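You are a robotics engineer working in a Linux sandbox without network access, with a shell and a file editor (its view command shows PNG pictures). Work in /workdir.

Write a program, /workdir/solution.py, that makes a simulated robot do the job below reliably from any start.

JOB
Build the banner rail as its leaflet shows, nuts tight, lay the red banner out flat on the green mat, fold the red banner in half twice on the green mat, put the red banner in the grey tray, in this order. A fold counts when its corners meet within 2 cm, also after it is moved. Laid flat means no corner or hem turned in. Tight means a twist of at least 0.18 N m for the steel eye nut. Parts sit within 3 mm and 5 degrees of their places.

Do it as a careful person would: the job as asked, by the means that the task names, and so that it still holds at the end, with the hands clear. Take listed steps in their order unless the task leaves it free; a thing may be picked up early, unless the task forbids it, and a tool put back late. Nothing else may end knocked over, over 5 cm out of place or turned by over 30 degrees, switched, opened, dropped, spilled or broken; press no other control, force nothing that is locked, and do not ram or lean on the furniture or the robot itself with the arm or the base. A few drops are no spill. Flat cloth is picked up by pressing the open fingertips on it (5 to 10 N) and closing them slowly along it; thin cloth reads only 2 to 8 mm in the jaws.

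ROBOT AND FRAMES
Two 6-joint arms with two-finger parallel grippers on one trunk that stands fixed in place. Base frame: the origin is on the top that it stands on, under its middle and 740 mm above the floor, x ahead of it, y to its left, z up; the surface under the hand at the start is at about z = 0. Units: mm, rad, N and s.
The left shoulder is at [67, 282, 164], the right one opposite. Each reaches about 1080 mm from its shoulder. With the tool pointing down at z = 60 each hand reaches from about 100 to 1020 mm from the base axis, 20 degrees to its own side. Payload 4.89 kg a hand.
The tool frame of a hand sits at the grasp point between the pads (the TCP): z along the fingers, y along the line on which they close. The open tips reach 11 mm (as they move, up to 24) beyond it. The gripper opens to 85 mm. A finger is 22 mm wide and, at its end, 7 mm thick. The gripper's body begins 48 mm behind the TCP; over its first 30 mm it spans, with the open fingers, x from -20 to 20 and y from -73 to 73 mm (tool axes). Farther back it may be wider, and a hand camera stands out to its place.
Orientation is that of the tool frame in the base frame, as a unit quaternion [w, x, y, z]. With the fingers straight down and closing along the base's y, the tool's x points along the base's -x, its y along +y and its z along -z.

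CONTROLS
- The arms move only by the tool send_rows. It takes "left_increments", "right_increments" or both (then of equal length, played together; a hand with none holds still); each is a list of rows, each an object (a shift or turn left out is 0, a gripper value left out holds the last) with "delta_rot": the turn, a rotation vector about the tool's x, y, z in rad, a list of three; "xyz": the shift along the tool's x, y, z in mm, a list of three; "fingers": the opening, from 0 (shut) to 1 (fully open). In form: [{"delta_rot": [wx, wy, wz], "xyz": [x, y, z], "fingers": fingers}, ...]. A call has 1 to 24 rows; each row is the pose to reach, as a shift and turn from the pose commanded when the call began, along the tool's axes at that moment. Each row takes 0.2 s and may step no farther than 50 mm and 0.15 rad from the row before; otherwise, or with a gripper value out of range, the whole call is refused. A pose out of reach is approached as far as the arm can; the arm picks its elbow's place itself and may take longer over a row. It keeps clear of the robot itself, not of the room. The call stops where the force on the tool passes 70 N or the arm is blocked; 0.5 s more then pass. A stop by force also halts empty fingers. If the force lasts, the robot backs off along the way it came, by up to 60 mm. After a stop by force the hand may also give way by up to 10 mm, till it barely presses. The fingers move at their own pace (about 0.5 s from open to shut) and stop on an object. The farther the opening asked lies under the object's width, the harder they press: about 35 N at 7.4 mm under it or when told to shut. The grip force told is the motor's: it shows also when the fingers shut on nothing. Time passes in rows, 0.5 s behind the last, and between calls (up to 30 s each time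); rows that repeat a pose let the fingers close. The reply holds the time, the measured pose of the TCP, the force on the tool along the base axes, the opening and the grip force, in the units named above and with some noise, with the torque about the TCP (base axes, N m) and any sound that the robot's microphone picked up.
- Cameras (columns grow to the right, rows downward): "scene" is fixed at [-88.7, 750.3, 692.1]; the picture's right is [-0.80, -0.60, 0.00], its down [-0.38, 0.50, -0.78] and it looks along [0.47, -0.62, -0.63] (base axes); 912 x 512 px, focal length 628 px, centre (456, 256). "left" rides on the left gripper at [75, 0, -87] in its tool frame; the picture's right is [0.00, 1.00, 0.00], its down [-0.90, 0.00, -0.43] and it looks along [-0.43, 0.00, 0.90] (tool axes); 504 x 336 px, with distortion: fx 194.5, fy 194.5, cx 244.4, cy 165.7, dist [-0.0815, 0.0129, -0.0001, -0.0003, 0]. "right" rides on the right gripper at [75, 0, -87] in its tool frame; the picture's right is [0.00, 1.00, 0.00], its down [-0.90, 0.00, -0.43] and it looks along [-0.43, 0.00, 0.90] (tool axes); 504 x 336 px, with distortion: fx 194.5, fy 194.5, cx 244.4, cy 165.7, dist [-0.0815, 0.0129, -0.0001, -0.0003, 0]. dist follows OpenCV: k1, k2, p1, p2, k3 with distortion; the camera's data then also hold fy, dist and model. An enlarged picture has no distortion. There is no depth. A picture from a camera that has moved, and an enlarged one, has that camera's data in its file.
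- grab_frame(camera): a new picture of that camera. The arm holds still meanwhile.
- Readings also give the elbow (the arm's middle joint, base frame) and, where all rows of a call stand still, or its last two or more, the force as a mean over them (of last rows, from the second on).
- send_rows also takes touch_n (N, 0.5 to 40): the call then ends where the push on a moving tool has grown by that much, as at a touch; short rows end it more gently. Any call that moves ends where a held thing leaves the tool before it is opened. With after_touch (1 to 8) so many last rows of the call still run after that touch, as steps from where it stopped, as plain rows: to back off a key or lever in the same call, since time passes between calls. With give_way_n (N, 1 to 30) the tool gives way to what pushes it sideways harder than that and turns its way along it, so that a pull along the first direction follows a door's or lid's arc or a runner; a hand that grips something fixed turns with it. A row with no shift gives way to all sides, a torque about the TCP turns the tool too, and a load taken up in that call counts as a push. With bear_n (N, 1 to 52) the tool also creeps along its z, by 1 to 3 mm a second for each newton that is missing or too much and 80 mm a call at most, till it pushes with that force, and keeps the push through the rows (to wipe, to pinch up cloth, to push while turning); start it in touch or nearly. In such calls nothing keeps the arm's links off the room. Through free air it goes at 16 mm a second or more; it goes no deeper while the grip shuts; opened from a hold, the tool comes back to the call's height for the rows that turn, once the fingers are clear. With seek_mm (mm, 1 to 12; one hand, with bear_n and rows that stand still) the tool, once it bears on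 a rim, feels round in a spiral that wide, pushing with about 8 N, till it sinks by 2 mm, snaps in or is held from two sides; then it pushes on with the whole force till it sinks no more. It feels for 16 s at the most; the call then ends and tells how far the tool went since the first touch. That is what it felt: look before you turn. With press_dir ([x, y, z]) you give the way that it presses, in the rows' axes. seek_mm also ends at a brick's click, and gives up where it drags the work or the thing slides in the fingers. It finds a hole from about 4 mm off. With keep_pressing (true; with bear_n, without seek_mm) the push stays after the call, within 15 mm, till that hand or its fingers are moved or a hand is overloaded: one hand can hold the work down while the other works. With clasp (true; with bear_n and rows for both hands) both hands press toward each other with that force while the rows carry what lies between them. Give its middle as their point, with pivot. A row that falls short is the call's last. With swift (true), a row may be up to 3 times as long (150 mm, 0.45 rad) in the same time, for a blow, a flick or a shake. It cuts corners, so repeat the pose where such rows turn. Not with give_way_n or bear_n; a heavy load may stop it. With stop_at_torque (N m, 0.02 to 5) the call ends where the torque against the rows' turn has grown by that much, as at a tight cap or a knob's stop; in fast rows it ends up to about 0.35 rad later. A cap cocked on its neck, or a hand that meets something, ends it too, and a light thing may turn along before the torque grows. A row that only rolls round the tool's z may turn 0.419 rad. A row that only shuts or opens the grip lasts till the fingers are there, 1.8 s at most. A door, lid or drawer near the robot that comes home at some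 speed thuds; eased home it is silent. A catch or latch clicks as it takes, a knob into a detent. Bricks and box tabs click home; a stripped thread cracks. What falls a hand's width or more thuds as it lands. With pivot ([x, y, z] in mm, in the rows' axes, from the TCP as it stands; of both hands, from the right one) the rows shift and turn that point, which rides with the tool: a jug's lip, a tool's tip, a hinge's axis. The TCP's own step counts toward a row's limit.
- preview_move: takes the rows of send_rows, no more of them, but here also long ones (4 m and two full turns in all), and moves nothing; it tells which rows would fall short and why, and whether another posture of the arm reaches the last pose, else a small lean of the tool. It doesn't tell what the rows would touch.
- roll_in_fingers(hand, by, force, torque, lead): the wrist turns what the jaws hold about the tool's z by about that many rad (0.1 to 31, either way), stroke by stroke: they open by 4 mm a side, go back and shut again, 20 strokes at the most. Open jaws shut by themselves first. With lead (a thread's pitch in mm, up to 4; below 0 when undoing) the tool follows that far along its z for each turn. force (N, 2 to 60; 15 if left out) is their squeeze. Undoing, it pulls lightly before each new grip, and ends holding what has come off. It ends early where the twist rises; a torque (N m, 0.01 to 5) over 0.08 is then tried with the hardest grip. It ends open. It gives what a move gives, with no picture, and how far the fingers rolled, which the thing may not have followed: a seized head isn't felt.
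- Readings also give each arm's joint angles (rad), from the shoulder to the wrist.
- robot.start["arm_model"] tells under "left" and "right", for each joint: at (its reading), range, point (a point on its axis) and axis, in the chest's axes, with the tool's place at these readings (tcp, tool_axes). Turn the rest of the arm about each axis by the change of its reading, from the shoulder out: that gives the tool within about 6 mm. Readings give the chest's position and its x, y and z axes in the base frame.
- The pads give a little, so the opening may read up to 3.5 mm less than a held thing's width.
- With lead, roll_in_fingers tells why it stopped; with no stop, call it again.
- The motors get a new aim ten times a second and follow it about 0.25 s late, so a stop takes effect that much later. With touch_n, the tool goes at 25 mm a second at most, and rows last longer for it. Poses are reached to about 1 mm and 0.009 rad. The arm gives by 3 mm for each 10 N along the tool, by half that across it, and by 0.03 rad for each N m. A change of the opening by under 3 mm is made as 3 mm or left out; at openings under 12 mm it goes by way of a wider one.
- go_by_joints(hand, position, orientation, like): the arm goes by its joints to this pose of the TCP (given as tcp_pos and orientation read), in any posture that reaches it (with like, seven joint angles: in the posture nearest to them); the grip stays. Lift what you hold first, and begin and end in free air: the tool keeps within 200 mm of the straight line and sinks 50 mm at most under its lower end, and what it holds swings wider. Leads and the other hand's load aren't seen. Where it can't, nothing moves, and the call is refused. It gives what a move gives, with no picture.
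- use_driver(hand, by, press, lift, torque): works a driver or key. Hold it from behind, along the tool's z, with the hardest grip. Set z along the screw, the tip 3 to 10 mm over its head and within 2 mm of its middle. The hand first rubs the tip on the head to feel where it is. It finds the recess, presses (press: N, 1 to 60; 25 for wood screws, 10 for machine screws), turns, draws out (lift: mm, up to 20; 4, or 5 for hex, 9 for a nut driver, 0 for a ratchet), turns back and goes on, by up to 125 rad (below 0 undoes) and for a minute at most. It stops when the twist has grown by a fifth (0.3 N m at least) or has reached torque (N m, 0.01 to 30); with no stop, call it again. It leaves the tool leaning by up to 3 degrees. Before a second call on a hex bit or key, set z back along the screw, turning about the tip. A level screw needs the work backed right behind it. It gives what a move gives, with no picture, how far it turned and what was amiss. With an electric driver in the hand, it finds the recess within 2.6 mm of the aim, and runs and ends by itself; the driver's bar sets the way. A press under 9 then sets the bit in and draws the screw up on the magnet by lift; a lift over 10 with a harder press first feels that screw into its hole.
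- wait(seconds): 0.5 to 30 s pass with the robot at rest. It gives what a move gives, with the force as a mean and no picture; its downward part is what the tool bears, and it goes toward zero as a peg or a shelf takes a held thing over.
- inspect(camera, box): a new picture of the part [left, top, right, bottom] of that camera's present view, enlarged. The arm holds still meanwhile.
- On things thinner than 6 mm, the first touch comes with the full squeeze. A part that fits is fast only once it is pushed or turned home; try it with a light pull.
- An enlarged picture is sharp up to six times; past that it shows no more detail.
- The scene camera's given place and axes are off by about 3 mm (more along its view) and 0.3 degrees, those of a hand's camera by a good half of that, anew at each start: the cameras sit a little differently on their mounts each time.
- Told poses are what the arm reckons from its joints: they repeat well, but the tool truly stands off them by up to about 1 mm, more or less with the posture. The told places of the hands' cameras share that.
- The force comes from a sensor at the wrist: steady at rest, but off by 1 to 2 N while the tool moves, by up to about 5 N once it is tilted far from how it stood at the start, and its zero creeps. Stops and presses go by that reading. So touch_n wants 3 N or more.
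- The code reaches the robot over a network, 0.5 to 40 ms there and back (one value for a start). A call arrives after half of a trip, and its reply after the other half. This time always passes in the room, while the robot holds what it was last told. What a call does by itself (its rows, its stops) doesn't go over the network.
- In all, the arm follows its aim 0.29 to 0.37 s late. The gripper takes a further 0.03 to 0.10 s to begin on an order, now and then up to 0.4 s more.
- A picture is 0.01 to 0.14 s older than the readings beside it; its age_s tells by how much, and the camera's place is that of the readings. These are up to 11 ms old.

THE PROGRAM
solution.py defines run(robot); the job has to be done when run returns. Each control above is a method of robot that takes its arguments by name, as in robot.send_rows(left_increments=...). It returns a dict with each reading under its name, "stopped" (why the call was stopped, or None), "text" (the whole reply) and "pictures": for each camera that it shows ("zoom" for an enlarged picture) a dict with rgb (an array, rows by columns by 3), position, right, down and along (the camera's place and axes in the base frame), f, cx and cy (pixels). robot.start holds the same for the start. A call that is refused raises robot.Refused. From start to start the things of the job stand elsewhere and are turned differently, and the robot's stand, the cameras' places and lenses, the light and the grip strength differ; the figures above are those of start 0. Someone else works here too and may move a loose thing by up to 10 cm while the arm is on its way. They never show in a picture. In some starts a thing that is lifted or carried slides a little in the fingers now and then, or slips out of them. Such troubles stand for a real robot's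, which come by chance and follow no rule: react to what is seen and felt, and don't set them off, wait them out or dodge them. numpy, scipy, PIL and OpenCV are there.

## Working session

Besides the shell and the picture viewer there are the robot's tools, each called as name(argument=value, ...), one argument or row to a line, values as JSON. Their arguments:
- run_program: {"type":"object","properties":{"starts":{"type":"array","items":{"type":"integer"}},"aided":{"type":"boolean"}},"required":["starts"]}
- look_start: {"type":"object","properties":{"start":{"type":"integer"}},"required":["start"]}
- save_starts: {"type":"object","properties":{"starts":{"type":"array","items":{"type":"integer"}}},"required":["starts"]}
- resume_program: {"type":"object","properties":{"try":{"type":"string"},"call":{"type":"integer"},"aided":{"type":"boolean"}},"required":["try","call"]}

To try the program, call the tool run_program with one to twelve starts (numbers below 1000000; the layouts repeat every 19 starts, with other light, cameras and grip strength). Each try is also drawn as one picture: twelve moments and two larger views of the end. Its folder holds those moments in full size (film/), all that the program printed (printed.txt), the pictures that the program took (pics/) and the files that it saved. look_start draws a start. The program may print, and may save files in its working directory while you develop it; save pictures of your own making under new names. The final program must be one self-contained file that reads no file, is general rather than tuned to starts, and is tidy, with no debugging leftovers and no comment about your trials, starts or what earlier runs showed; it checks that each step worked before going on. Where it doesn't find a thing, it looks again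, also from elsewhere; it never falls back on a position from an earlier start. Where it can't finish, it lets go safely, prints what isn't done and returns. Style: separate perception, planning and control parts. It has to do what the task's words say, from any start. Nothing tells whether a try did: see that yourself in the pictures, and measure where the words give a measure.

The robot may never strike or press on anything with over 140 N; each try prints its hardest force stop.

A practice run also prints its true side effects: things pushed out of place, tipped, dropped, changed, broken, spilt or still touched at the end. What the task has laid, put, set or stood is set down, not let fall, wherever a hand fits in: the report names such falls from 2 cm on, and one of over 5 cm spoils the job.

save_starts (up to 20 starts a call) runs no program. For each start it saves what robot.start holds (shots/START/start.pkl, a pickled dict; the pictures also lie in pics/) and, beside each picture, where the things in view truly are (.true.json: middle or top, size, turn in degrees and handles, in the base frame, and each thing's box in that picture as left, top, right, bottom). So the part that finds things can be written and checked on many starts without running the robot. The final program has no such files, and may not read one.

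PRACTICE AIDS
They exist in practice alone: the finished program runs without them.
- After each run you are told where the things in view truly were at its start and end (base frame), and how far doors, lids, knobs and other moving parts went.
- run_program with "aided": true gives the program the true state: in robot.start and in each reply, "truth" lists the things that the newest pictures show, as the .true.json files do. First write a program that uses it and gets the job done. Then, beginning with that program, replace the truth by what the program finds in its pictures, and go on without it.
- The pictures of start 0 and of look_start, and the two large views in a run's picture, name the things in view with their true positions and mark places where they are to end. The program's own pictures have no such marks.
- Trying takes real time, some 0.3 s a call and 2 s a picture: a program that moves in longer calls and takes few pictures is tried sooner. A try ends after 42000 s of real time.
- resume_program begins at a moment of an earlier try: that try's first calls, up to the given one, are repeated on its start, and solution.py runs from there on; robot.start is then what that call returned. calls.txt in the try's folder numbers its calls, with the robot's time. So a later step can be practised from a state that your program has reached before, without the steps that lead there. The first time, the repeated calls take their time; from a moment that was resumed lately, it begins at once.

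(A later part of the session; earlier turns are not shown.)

View /workdir/view/a.png

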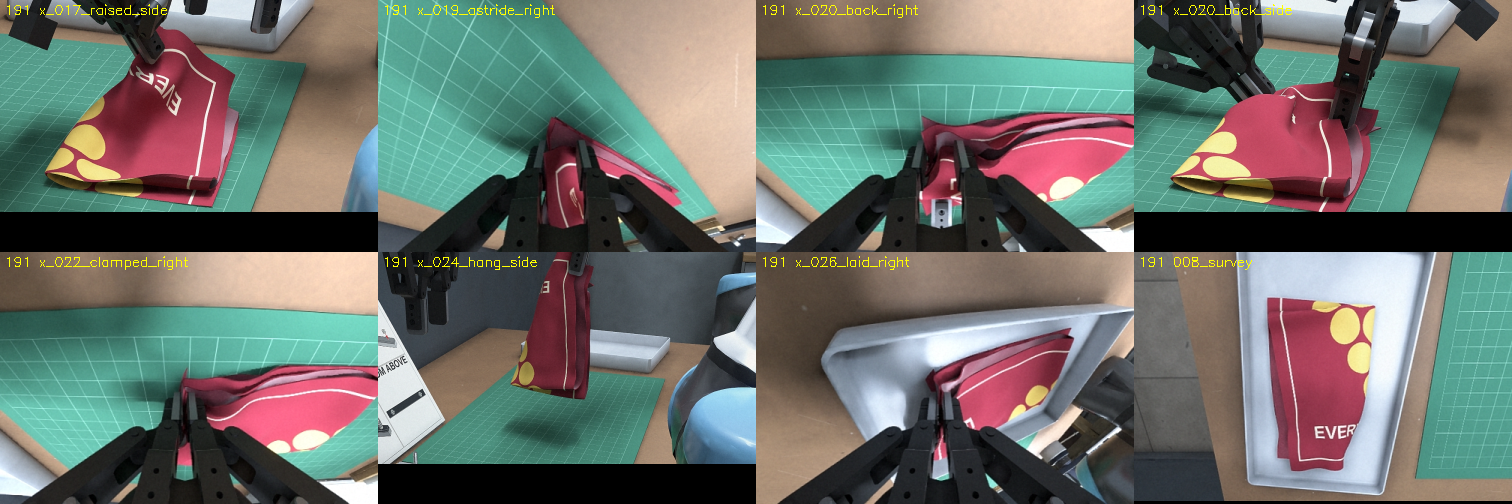

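```bash
cd /workdir; wc -l src/*.py; cat src/70_cloth.py
```

```text
   121 src/10_geometry.py
   232 src/20_vision.py
    98 src/22_shapes.py
   141 src/24_find.py
   227 src/30_banner.py
   119 src/40_grasps.py
   351 src/45_pinches.py
   138 src/50_arms.py
   101 src/52_eyes.py
   420 src/60_rail.py
   569 src/70_cloth.py
    32 src/80_run.py
  2549 total

# ======================================================================================
# Control: handling cloth
# ======================================================================================

SURVEY_HALF = vec(200, 340)
LOOKOUTS = ((400, -480), (250, -100), (480, 100))


class Fingers:
    """Looks at the banner, pinches it up, carries it, lets it go and slides it."""

    def __init__(self, arms, eyes, scene):
        self.arms, self.eyes, self.scene = arms, eyes, scene

    def standby(self, hand):
        return at_height(on_mat(self.scene.mat, 30, SIDE[hand] * 440), 280), tool(ahead_of(self.scene.mat))

    def look_over(self, xy, height=370.0):
        """Takes the right hand high above a place, and the left one out of its way."""
        arms, mat = self.arms, self.scene.mat
        away = xy - ARM_BASE["right"]
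        xy = ARM_BASE["right"] + unit(away) * np.clip(norm(away), 290, 750)
        if arms.position("left")[1] < xy[1] + 120 or norm(arms.position("left") - arms.position("right")) < 300:
            aside = aloft("right", at_height(on_mat(mat, -60, -190), 230), ahead_of(mat))
            arms.travel({"left": self.standby("left"), "right": aside}, 140, opening=44)
        arms.travel({"left": self.standby("left"), "right": (at_height(xy, height), tool(ahead_of(mat)))}, 140, opening=44)

    def survey(self):
        """The banner as the right hand sees it from above."""
        mat = self.scene.mat
        self.look_over(on_mat(mat, -20, 0))
        cloth = find_cloth(self.eyes.area("right", mat.xy, SURVEY_HALF), mat, mat.xy, SURVEY_HALF)
        if cloth and not cloth.cut_off:
            return cloth
        for lookout in (None,) + LOOKOUTS:
            if lookout:
                self.look_over(vec(*lookout))
            cloth = find_cloth(self.eyes.whole("right"), mat, mat.xy, vec(400, 700), 2.5)
            if cloth:
                self.look_over(vec(cloth.centre[0] + 30, min(cloth.centre[1], mat.xy[1] + 120)))
                return find_cloth(self.eyes.area("right", cloth.centre, 290), mat, cloth.centre, 290) or cloth
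        raise Failed("the banner is not to be seen")

    def tips(self, hand):
        position, axes = self.arms.aim[hand]
        return position + TIP_REACH * axes[:, 2]

    def holds(self, hand):
        return self.arms.width(hand) > 0.4

    def carry(self, stages, **options):
        """Follows stages with cloth in the hands that they name."""
        self.arms.follow(stages, **options)
        for hand in HANDS:
            goals = [stage[hand][0] for stage in stages if hand in stage]
            if goals and not self.holds(hand):
                raise Mishap(f"the banner slipped out of the {hand} hand")
            if goals:
                self.arms.expect_at(hand, goals[-1], 15.0)

    def rise(self, hands, height, step=30):
        self.arms.follow([{hand: (self.arms.position(hand) + height * UP,) for hand in hands}], step=step)

    def come_over(self, touches, cloth, thickness):
        """Brings the hands over their spots and sees that the cloth, if one is given, lies where it lay."""
        over = {touch.hand: hovering(touch, 76)[:2] for touch in touches}
        idle = other(touches[0].hand)
        if idle not in over and not 0.4 < self.arms.width(idle) < 16:
            over[idle] = self.standby(idle)
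        self.arms.travel(over, 130, opening=max(touches[0].opening, 20))
        if cloth:
            self.expect_unmoved(touches[-1], cloth, 1.5 * thickness)

    def come_down(self, touches, cloth, thickness):
        self.come_over(touches, cloth, thickness)
        self.arms.follow([{touch.hand: hovering(touch, thickness) for touch in touches}], step=30)

    def expect_unmoved(self, touch, cloth, slack):
        """Compares what a hand sees round its spot with the cloth as it was seen before."""
        near = find_cloth(self.eyes.area(touch.hand, touch.spot, 100), self.scene.mat, touch.spot, 100, 2.0)
        if near:
            depths = cloth.depth(near.plan.xy[near.plan.seen])
            if np.mean(np.where(near.mask[near.plan.seen], depths < -slack, depths > slack)) < 0.06:
                return
        raise Mishap("the banner is no longer where it was seen")

    def press(self, strokes, force, gap):
        """Presses on the cloth, gap below the fingertips, and runs {hand: [(level shift, opening)]} on it."""
        tracks = {}
        for hand, stroke in strokes.items():
            position, axes = self.arms.aim[hand]
            tracks[hand] = [(position, axes, None)] * (3 + math.ceil(gap / 3)) + [
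                (position + at_height(shift, 0), axes, opening) for shift, opening in stroke]
        self.arms.play(tracks, bear_n=force)

    def pinch(self, pinches, cloth, thickness):
        """Pinches the cloth up a little; puts it back and says so if a hand has nothing."""
        self.come_down(pinches, cloth, thickness)
        count = max(3, round(pinches[0].opening / 15))
        strokes = {pinch.hand: [(pinch.inward * share * pinch.drift * pinch.opening / 2, pinch.opening * (1 - share))
                                for share in [*np.arange(1, count + 1) / count, 1]] for pinch in pinches}
        self.press(strokes, 7.0, thickness)
        self.rise(strokes, 25, 13)
        caught = all(map(self.holds, strokes))
        if not caught:
            self.rise(strokes, -20, 20)
            self.unpinch(pinches)
        return caught

    def inner_share(self, pinch, unloaded):
        """How much of the push the inner finger bears, from the force and torque that are felt without it."""
        force, torque = self.arms.force(pinch.hand) - unloaded[0], self.arms.torque(pinch.hand) - unloaded[1]
        moment = -1000 * torque[:2] @ across(pinch.inward) - finger_reach(pinch.opening) * force[:2] @ pinch.inward
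        return 0.5 + moment / max(force[2], 1.0) / (pinch.opening + 7)

    def scoop(self, pinch, cloth, force):
        """The inner finger holds all layers down, while the outer one runs on the mat and shoves their edge up."""
        arms, hand, step = self.arms, pinch.hand, 3.0

        def astride(opening):
            return leaned(pinch.axes, heading(-pinch.inward), min(step / (opening + 7), 0.2))

        self.come_down([pinch], cloth, 22)
        arms.move(hand, None, astride(pinch.opening))
        unloaded = arms.force(hand), arms.torque(hand)
        self.press({hand: []}, force, 22)
        for _ in range(5):
            share = self.inner_share(pinch, unloaded)
            if 0.25 < share < 0.7:
                break
            step += np.clip(2 * (share - 0.5), -0.9, 0.9)
            arms.play({hand: [(arms.aim[hand][0], astride(pinch.opening), None)] * 4}, bear_n=force)
        arms.play({hand: [(arms.aim[hand][0] + at_height(pinch.inward, 0) * (pinch.opening - opening) / 2, astride(opening), opening)
                          for opening in [*np.linspace(pinch.opening, 0, 7)[1:], 0]]}, bear_n=force)
        self.rise([hand], 25, 13)

    def unpinch(self, pinches, extra=0.0):
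        """Sets the fingertips down and spreads the ridge between them, the outer one going further by extra."""
        self.press({pinch.hand: [(-pinch.inward * share * (pinch.drift * pinch.opening / 2 + extra), pinch.opening * share)
                                 for share in (1 / 3, 2 / 3, 1, 1)] for pinch in pinches}, 5.0, 6.0)
        self.rise([pinch.hand for pinch in pinches], 60)

    def draw_off(self, stage):
        """Eases the jaws and takes them off the cloth by way of a stage, which lays the held ridge down."""
        halfway = {hand: ((self.arms.aim[hand][0] + position) / 2, axes) for hand, (position, axes) in stage.items()}
        self.arms.follow([{hand: (None, None, 18) for hand in stage}, halfway,
                          {hand: (*pose, 38) for hand, pose in stage.items()}, {},
                          {hand: (position + 50 * UP,) for hand, (position, _) in stage.items()}], step=25)

    def back_off(self, hand):
        """Eases the jaws and backs them straight off the cloth, which leaves the held ridge standing."""
        tips, axes = self.tips(hand), self.arms.aim[hand][1]
        self.arms.follow([{hand: (*in_reach(hand, tips + rise * UP - back * axes[:, 2], axes), opening), "rows": 2}
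                          for rise, back, opening in ((3, 0, 16), (3, 45, 16), (45, 45, 38))])

    def slide(self, slides, cloth=None):
        """Presses on the banner and moves it over the mat."""
        self.come_down(slides, cloth, 6.0)
        count = int(np.clip(math.ceil(max(norm(slide.shift) for slide in slides) / 12), 2, 18))
        self.press({slide.hand: [(slide.shift * k / count, None) for k in range(1, count + 1)] for slide in slides}, 8.0, 6.0)
        self.rise([slide.hand for slide in slides], 40)

    def wipe(self, wipes, cloth):
        """Runs the shut fingertips just clear of the cloth, which tips over what stands up, and presses at the end."""
        self.come_over(wipes, cloth, 6.0)
        self.arms.follow([{wipe.hand: hovering(wipe._replace(spot=wipe.spot + share * wipe.shift), gap) for wipe in wipes}
                          for share, gap in ((0, 5), (0.24, 4.5), (0.44, 8), (0.76, 7), (1, 4))], step=25)
        self.press({wipe.hand: [] for wipe in wipes}, 8.0, 4.0)
        self.arms.follow([{wipe.hand: (self.arms.position(wipe.hand) + height * UP, None, opening) for wipe in wipes}
                          for height, opening in ((20, 0), (50, 30))])

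    def recover(self):
        """After a mishap: lays what is still held on the mat, and draws the hands up and out."""
        arms, mat = self.arms, self.scene.mat
        holding = [hand for hand in HANDS if 0.4 < arms.width(hand) < 16]
        if holding:
            spread = 130 if len(holding) > 1 else 190
            yaws = {hand: split_yaw(arms.aim[hand][1])[0] for hand in holding}
            lift = {hand: aloft(hand, at_height(self.tips(hand), max(self.tips(hand)[2], 110)), yaws[hand]) for hand in holding}
            over, down = ({hand: aloft(hand, at_height(on_mat(mat, 30, SIDE[hand] * spread), height), yaws[hand])
                           for hand in holding} for height in (110, 22))
            arms.follow([lift, over, down], step=40)
        arms.follow([{hand: (None, None, 44) for hand in HANDS}])
        clear = {}
        for hand in HANDS:
            position = arms.position(hand)
            away = position[:2] - ARM_BASE[hand]
            clear[hand] = (at_height(ARM_BASE[hand] + unit(away) * max(norm(away), 270), max(position[2], 130)),)
        arms.follow([clear])


class Spreader:
    """Opens the banner.

    Hung from one corner it trails the opposite one. Laid by these two it shows a third, which has a
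    long hem in common with the first; laid by that hem it opens. What is left is slid out.
    """

    def __init__(self, arms, eyes, scene, fingers):
        self.arms, self.eyes, self.scene, self.fingers = arms, eyes, scene, fingers
        self.misses, self.hem_lays, self.held_side = 0, 0, 0.0
        self.pulled_side = self.bunch = None
        self.tried = []  # what was done to the open banner since it was last laid

    def improve(self, sheet):
        """Takes one step toward a flat banner."""
        if not (sheet.is_open() and self.smooth(sheet) or self.by_hem(sheet)):
            self.by_corners(sheet.cloth)

    def smooth(self, sheet):
        """Wipes the tips down, then pulls out slack and opens corners by turns; tells whether there is hope in it."""
        tried, index = self.tried, int(np.argmax(sheet.gaps))
        if "wipe" not in tried:
            for count, wipes in enumerate(corner_wipes(sheet, self.scene)):
                self.fingers.wipe(wipes, None if count else sheet.cloth)
            tried.append("wipe")
            return True
        if not sheet.lies_on(self.scene.mat, 8):
            slides = placing_slides(sheet, self.scene) if tried.count("place") < 3 else None
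            if slides:
                tried.append("place")
                self.fingers.slide(slides, sheet.cloth)
            return bool(slides)
        wide = sheet.gaps[index] > 2.4 * EAR_GAP
        if sheet.gaps[index] >= EAR_GAP and (tried[-1] == "stretch" or wide and tried[-1] != "scrape"):
            moves = scrape_slides(sheet, index, self.scene) if tried.count("scrape") < 2 else None
            if moves:
                tried.append("scrape")
                self.fingers.slide(moves[0], sheet.cloth)
                self.fingers.slide(moves[1])
                return True
            if wide:
                return False
        self.pulled_side, slides = stretch_slides(sheet, self.scene, self.pulled_side)
        if not slides or tried.count("stretch") >= 4:
            return False
        tried.append("stretch")
        self.fingers.slide(slides, sheet.cloth)
        return True

    def pinch(self, pinches, cloth, thickness):
        caught = self.fingers.pinch(pinches, cloth, thickness)
        self.misses = 0 if caught else self.misses + 1
        if not caught:
            raise Mishap("the fingers did not get the banner")

    def by_hem(self, sheet):
        """Lays the banner by the ends of a long hem; tells whether it had one worth taking."""
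        cloth = sheet.cloth
        if self.misses > 1 or self.hem_lays >= (3 if cloth.area > 0.85 * BANNER_SIZE.prod() else 1):
            return False
        for a, b, side in sorted(long_hems(cloth, self.scene.mat), key=lambda hem: (2 * self.held_side + 1) * hem[2]):
            pinches = [leg_pinch(hand, cloth, tip, [leg_toward(tip, partner.xy, 0.9)], self.scene, 6 * self.misses)
                       for hand, tip, partner in (("left", a, b), ("right", b, a))]
            if all(pinches) and (side != self.held_side or cloth.area > 0.9 * BANNER_SIZE.prod()):
                self.pinch(pinches, cloth, 7)
                self.hem_lays += 1
                self.lay_by_hem(pinches, side)
                return True
        return False

    def by_corners(self, cloth):
        """Hangs the banner from its likeliest corner, lays it by a diagonal and, if it can, goes on to a hem."""
        first, front = self.take_first_corner(cloth)
        self.hem_lays, self.held_side, self.bunch, self.tried = 0, 0.0, None, []
        self.draw_out(first, cloth.centre)
        second = self.take_opposite_corner()
        if second is None:
            self.bunch = self.fingers.tips("right")[:2]
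            return self.let_go_of(first)
        self.lay([second, first], 1, 215, (-150, 120), 440, 0)
        self.fingers.unpinch([second], 20)
        third = self.take_next_corner(first, front)
        if third is None:
            return self.fingers.unpinch([first], 20)
< truncated lines 291-304 >
...elf, cloth):
        """Has the left hand take a banner that lies beyond the right one's reach; it is then laid on the mat."""
        pinch = heap_pinch("left", cloth, self.scene)
        if pinch is None:
            raise Failed("the banner lies out of reach")
        self.pinch([pinch], cloth, 14)
        raise Mishap("the banner lay beyond the right hand's reach")

    def draw_out(self, pinch, middle):
        """Lifts the banner until it hangs free, and draws it along the mat as it comes down."""
        mat = self.scene.mat
        change, top = pinch.turn_to_partner(mat), on_mat(mat, 0, 220)
        stages = [{"right": aloft("right", at_height(xy, height), pinch.yaw - change * share)}
                  for xy, height, share in ((middle, 200, 2 / 3), ((middle + top) / 2, 400, 1 / 3), (top, 490, 0))]
        self.fingers.carry(stages[:2] + [{**stages[2], "rows": 5}, {"rows": 3}], step=60, swing=0.3)
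        self.fingers.carry([{"right": aloft("right", at_height(on_mat(mat, 0, left), height), pinch.yaw)}
                            for left, height in ((195, 470), (-30, 270), (-240, 75))], step=45)

    def let_go_of(self, pinch):
        self.arms.follow([{"right": aloft("right", at_height(self.fingers.tips("right"), 18), pinch.yaw)},
                          {"right": (None, None, 44), "rows": 2}], step=30)

    def look_from_left(self, middle, half):
        mat = self.scene.mat
        self.arms.travel({"left": (at_height(on_mat(mat, -25, 120), 310), tool(ahead_of(mat)))}, 200, opening=44)
        if not self.fingers.holds("right"):
            raise Mishap("the banner slipped out of the right hand")
        return find_cloth(self.eyes.area("left", middle, half), mat, middle, half)

    def take_opposite_corner(self):
        """Pinches the trailing end with the left hand."""
        held = self.fingers.tips("right")
        for attempt in range(3):
            cloth = self.look_from_left(on_mat(self.scene.mat, 0, 110), vec(170, 230))
            tips = [tip for tip in (cloth.tips() if cloth else []) if norm(tip.xy - held[:2]) > 270]
            if not tips:
                return None
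            tip = max(tips, key=lambda tip: norm(tip.xy - held[:2]) + 12 * cornerness(tip))
            toward = unit(held[:2] - tip.xy)
            legs = sorted(tip.legs, key=lambda leg: -min(leg.length, 80) - 20 * leg.along @ toward)
            pinch = leg_pinch("left", cloth, tip, legs, self.scene, 6 * attempt)
            if pinch and self.fingers.pinch([pinch], cloth, 9):
                pinch.pull_along(toward)
                return pinch
        return None

    def take_next_corner(self, first, front):
        """Pinches, with the left hand, a corner on top that has a long hem in common with the right hand's."""
        mat, held = self.scene.mat, self.fingers.tips("right")[:2]
        for attempt in range(2):
            cloth = self.look_from_left(on_mat(mat, -10, 40), vec(190, 260))
            tips = [tip for tip in (cloth.tips() if cloth else []) if 330 < norm(tip.xy - held) < 445
                    and (held - tip.xy) @ direction(ahead_of(mat)) > 100 and leg_toward(tip, held, 0.85)]
            tip = max(tips, key=cornerness, default=None)
            if tip is None or cornerness(tip) < 0 or tip.front != front:
                return None
            pinch = leg_pinch("left", cloth, tip, [leg_toward(tip, held, 0.85)], self.scene, 6 * attempt)
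            if pinch and self.fingers.pinch([pinch], cloth, 7):
                first.slant = math.pi / 2 * round(first.slant / (math.pi / 2) + 0.5)
                return pinch
        return None

    def lay_by_hem(self, pinches, side):
        self.held_side, self.tried = side, []
        self.lay(pinches, side, 250, (-165, 140) if side > 0 else (185, -108), 375, 45)
        self.fingers.unpinch(pinches, 20)

    def abreast(self, pinches, ahead, left, gap, height):
        """A stage with both hands side by side over the mat."""
        spots = {hand: on_mat(self.scene.mat, ahead, left + SIDE[hand] * gap / 2) for hand in HANDS}
        return {pinch.hand: aloft(pinch.hand, at_height(spots[pinch.hand], height), pinch.yaw) for pinch in pinches}

    def tauten(self, stage_for, gap, longest):
        """Widens the gap between the hands until the cloth pulls; returns the gap."""
        arms, way = self.arms, at_height(self.scene.mat.basis[0], 0)
        slack = arms.force("right") - arms.force("left")
        while gap < longest:
            pull = (arms.force("right") - arms.force("left") - slack) @ way / 2
            if pull > 0.9:
                return gap - min(10.0, 2 * pull)
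            gap = min(longest, gap + (20 if pull < 0.4 else 10))
            self.fingers.carry([stage_for(gap), {}, {}])
        return gap

    def lay(self, pinches, way, depth, course, longest, left):
        """Lifts the banner by two pinches until it hangs by depth, and draws it over the mat as it comes down."""
        mat, (start, end) = self.scene.mat, course
        tips = {hand: self.fingers.tips(hand) for hand in HANDS}
        gap = min(longest, norm(tips["left"] - tips["right"]))
        changes = {pinch.hand: pinch.turn_to_partner(mat) for pinch in pinches}
        stages = []
        for share, height in ((0.3, 0.5 * depth), (0.65, 0.9 * depth), (1.0, depth + 45)):
            stages.append({})
            for pinch in pinches:
                goal = on_mat(mat, start, left + SIDE[pinch.hand] * gap / 2)
                xy = goal + (1 - share) * (tips[pinch.hand][:2] - goal)
                yaw = pinch.yaw - (1 - share) * changes[pinch.hand]
                stages[-1][pinch.hand] = aloft(pinch.hand, at_height(xy, height), yaw)
        self.fingers.carry(stages + [{"rows": 3}], step=45)
        gap = self.tauten(lambda gap: self.abreast(pinches, start, left, gap, depth + 45), gap, longest)
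        stages = [self.abreast(pinches, start + way * ahead, left, gap - 8 * (height < 50), height)
                  for ahead, height in descent(depth, abs(end - start))]
        last = {"rows": 2}
        for pinch in pinches:
            spot = on_mat(mat, end, left + SIDE[pinch.hand] * (gap / 2 - 20))
            axes = stance(pinch.hand, [spot, spot - pinch.inward * 42], pinch.yaw, pinch.opening, self.scene)
            axes = aloft(pinch.hand, at_height(spot, 0), pinch.yaw)[1] if axes is None else axes
            last[pinch.hand] = by_tips(at_height(spot, MAT_TOP + 7 + 11 * abs(axes[2, 0])), axes)
        self.fingers.carry(stages + [last], step=42)


class Folder:
    """Hangs the banner by its middle and lays it down halved, then turns its far half over onto the near one."""

    def __init__(self, arms, eyes, scene, fingers):
        self.arms, self.eyes, self.scene, self.fingers = arms, eyes, scene, fingers

    def fold(self, sheet):
        """Tells whether the flat banner was in reach."""
        pinches = fold_pinches(sheet, self.scene)
        if pinches:
            self.first_fold(sheet, pinches)
            self.second_fold(self.find_flap())
        return bool(pinches)

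    def held_at(self, pinches, middle, height, tilt):
        """A stage with the held line across the mat and the hands leaning to the left by tilt."""
        mat, line, stage = self.scene.mat, pinches[0].spot - pinches[1].spot, {}
        for pinch in pinches:
            spot = middle + direction(ahead_of(mat)) * SIDE[pinch.hand] * norm(line) / 2
            axes = leaned(turn(UP * wrap(ahead_of(mat) - heading(line))) @ pinch.axes, mat.angle, tilt)
            stage[pinch.hand] = in_reach(pinch.hand, at_height(spot, height), axes)
        return stage

    def first_fold(self, sheet, pinches):
        """Ends with the fold between the arms, and its far end still in the left hand.

        The weave makes hanging cloth lean to one side of its face, so it is drawn along a little aslant.
        """
        mat, fingers = self.scene.mat, self.fingers
        if not fingers.pinch(pinches, sheet.cloth, 6):
            raise Mishap("the fingers did not get the banner")
        slant, left = (1 if sheet.front else -1), np.clip(mat.local(vec(mat.xy[0], 20))[0], 30, 220)
        start, end = on_mat(mat, -30 * slant, left - 275), on_mat(mat, 20 * slant, left)
        fingers.carry([{pinch.hand: (self.arms.aim[pinch.hand][0] + 100 * UP,) for pinch in pinches},
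                       self.held_at(pinches, start, HALF_HANG + 24, 0.3)], step=30)
        stages = [self.held_at(pinches, start + unit(end - start) * ahead, height, tilt)
                  for (ahead, height), tilt in zip(descent(HALF_HANG, norm(end - start)), (0.35, 0.35, 0.35, 0.6))]
        fingers.carry(stages + [self.held_at(pinches, end, 12, 0.6)], step=30)
        fingers.draw_off({"right": self.held_at(pinches, end + 35 * mat.basis[0], 28, 0.6)["right"]})

    def find_flap(self):
        """Looks at the halved banner and sees that its loose hems lie on one another."""
        mat, held = self.scene.mat, self.fingers.tips("left")
        middle = held[:2] - 128 * direction(ahead_of(mat)) - 100 * mat.basis[0]
        self.arms.travel({"right": aloft("right", at_height(middle - 70 * mat.basis[0], 270), ahead_of(mat))}, 140, opening=85)
        cloth = find_cloth(self.eyes.area("right", middle, vec(185, 160)), mat, middle, vec(185, 160))
        sheet = cloth and Sheet(cloth, mat)
        flap = sheet and Flap(sheet.corners[3], sheet.corners[2], held)
        if not (flap and sheet.has_even_hems() and norm(flap.places["left"] - (HALF_HANG, FOLD_INSET)) < 20):
            raise Mishap("the first fold is not even")
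        return flap

    def second_fold(self, flap):
        """Ends with all four corners at the near right, and the first fold at the left."""
        arms, fingers = self.arms, self.fingers
        position, axes = flap.clamping()
        arms.travel({"right": (position - 80 * axes[:, 2], axes)}, 140, opening=85)
        fingers.carry(flap.raising(), step=30)
        self.clamp(position)
        stages = flap.turning()
        fingers.carry(stages[:3], step=25)
        fingers.carry(stages[3:], step=25)
        position, axes = arms.aim["right"]
        fingers.draw_off({"right": (position + 32 * flap.inward + 25 * UP, axes)})
        fingers.back_off("left")

    def clamp(self, position):
        self.arms.follow([{"right": (position,)}] + [{"right": (None, None, opening)} for opening in (65, 45, 28, 12, 0, 0)], step=25)
        if self.arms.width("right") < 1.7:
            self.fingers.back_off("right")
            raise Mishap("the right hand did not get both layers")


class Stower:
    """Hangs the folded banner by its first fold and lays it down along the tray."""

    GRIP, FORCE = (54, 45), 12.0

    def __init__(self, arms, eyes, scene, fingers):
        self.arms, self.eyes, self.scene, self.fingers = arms, eyes, scene, fingers

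    def find_tray(self):
        scene = self.scene
        for guess in [scene.tray or beside(scene.mat)] + [Box(xy, ahead_of(scene.mat), TRAY_SIZE) for xy in LOOKOUTS]:
            self.fingers.look_over(guess.xy + (40, 0), 340)
            scene.tray = find_tray(self.eyes.whole("right"), guess, vec(240, 200))
            if scene.tray:
                return
        raise Failed("the grey tray was not found")

    def stow(self, sheet):
        """Tells whether the folded banner was in reach."""
        fingers, scene = self.fingers, self.scene
        self.find_tray()
        pinch = edge_pinch(sheet, scene, *self.GRIP)
        if pinch is None:
            return False
        fingers.scoop(pinch, sheet.cloth, self.FORCE)
        if not fingers.holds("right"):
            raise Mishap("the fingers did not get the folded banner")
        here, side = fingers.tips("right")[:2], (sheet.cloth.centre - pinch.spot) @ across(pinch.inward)

        def over_tray(along, height, tilt):
            yaw = pinch.yaw + wrap(heading(-scene.tray.basis[0]) - heading(pinch.inward))
            return {"right": in_reach("right", at_height(scene.tray.point(along, side), height),
                                      leaned(tool(yaw), scene.tray.angle, tilt))}

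        fingers.carry([{"right": aloft("right", at_height(here + pinch.inward * run, height), pinch.yaw)}
                       for run, height in ((25, 90), (85, 170), (170, 260))], step=30)
        self.arms.travel(over_tray(-60, 260, 0.1), 260, 40, 0.145)
        scene.tray = find_tray(self.eyes.whole("right"), scene.tray, 120) or scene.tray
        depth = BANNER_SIZE[0] / 2 - pinch.opening + 20
        fingers.carry([over_tray(-135, 250, 0.3), {"rows": 2}]
                      + [over_tray(run - 135, height, 0.35) for run, height in descent(depth, 230)] + [over_tray(95, 18, 0.35)], step=25)
        fingers.draw_off(over_tray(115, 40, 0.35))
        return True

    def survey(self):
        """The banner in the tray, or None if it is not seen there."""
        tray = self.scene.tray
        self.fingers.look_over(tray.xy + (50, 0), 300)
        view = self.eyes.area("right", tray.xy, 200)
        tray = self.scene.tray = find_tray(view, tray, 60) or tray
        cloth = find_cloth(view, Box(tray.xy, tray.angle, TRAY_SIZE - 24), tray.xy, 200, z=TRAY_FLOOR + 5)
        return cloth if cloth and not cloth.cut_off else None


class BannerJob:
    """Looks at the banner again and again, and does what its state calls for."""

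    LEFT_TO_DO = ("laying the banner flat", "folding it", "putting it in the tray")

    def __init__(self, arms, eyes, scene):
        self.scene, self.fingers = scene, Fingers(arms, eyes, scene)
        self.spreader = Spreader(arms, eyes, scene, self.fingers)
        self.folder = Folder(arms, eyes, scene, self.fingers)
        self.stower = Stower(arms, eyes, scene, self.fingers)
        self.stage = 0  # seen so far, in this order: 1 flat, 2 quartered

    def do(self):
        for _ in range(45):
            try:
                if self.step():
                    return
            except Mishap as mishap:
                print("trying again:", mishap)
                self.fingers.recover()
        raise Failed(self.LEFT_TO_DO[self.stage] + " did not succeed")

    def step(self):
        """Tells whether the banner lies folded in the tray afterwards."""
        mat = self.scene.mat
        sheet = Sheet(self.fingers.survey(), mat)
        if sheet.is_quartered() and (self.stage == 2 or self.stage == 1 and sheet.lies_on(mat, 20)):
            self.stage = 2
            if self.stower.stow(sheet):
                return self.is_stowed()
        elif sheet.is_flat() and sheet.lies_on(mat, 8) and self.spreader.tried:
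            self.stage = 1
            if self.folder.fold(sheet):
                return False
        self.stage = 0
        self.spreader.improve(sheet)
        return False

    def is_stowed(self):
        cloth = self.stower.survey()
        sheet = cloth and Sheet(cloth, self.scene.tray)
        return bool(sheet) and sheet.is_quartered() and sheet.lies_on(self.scene.tray, 0)
```

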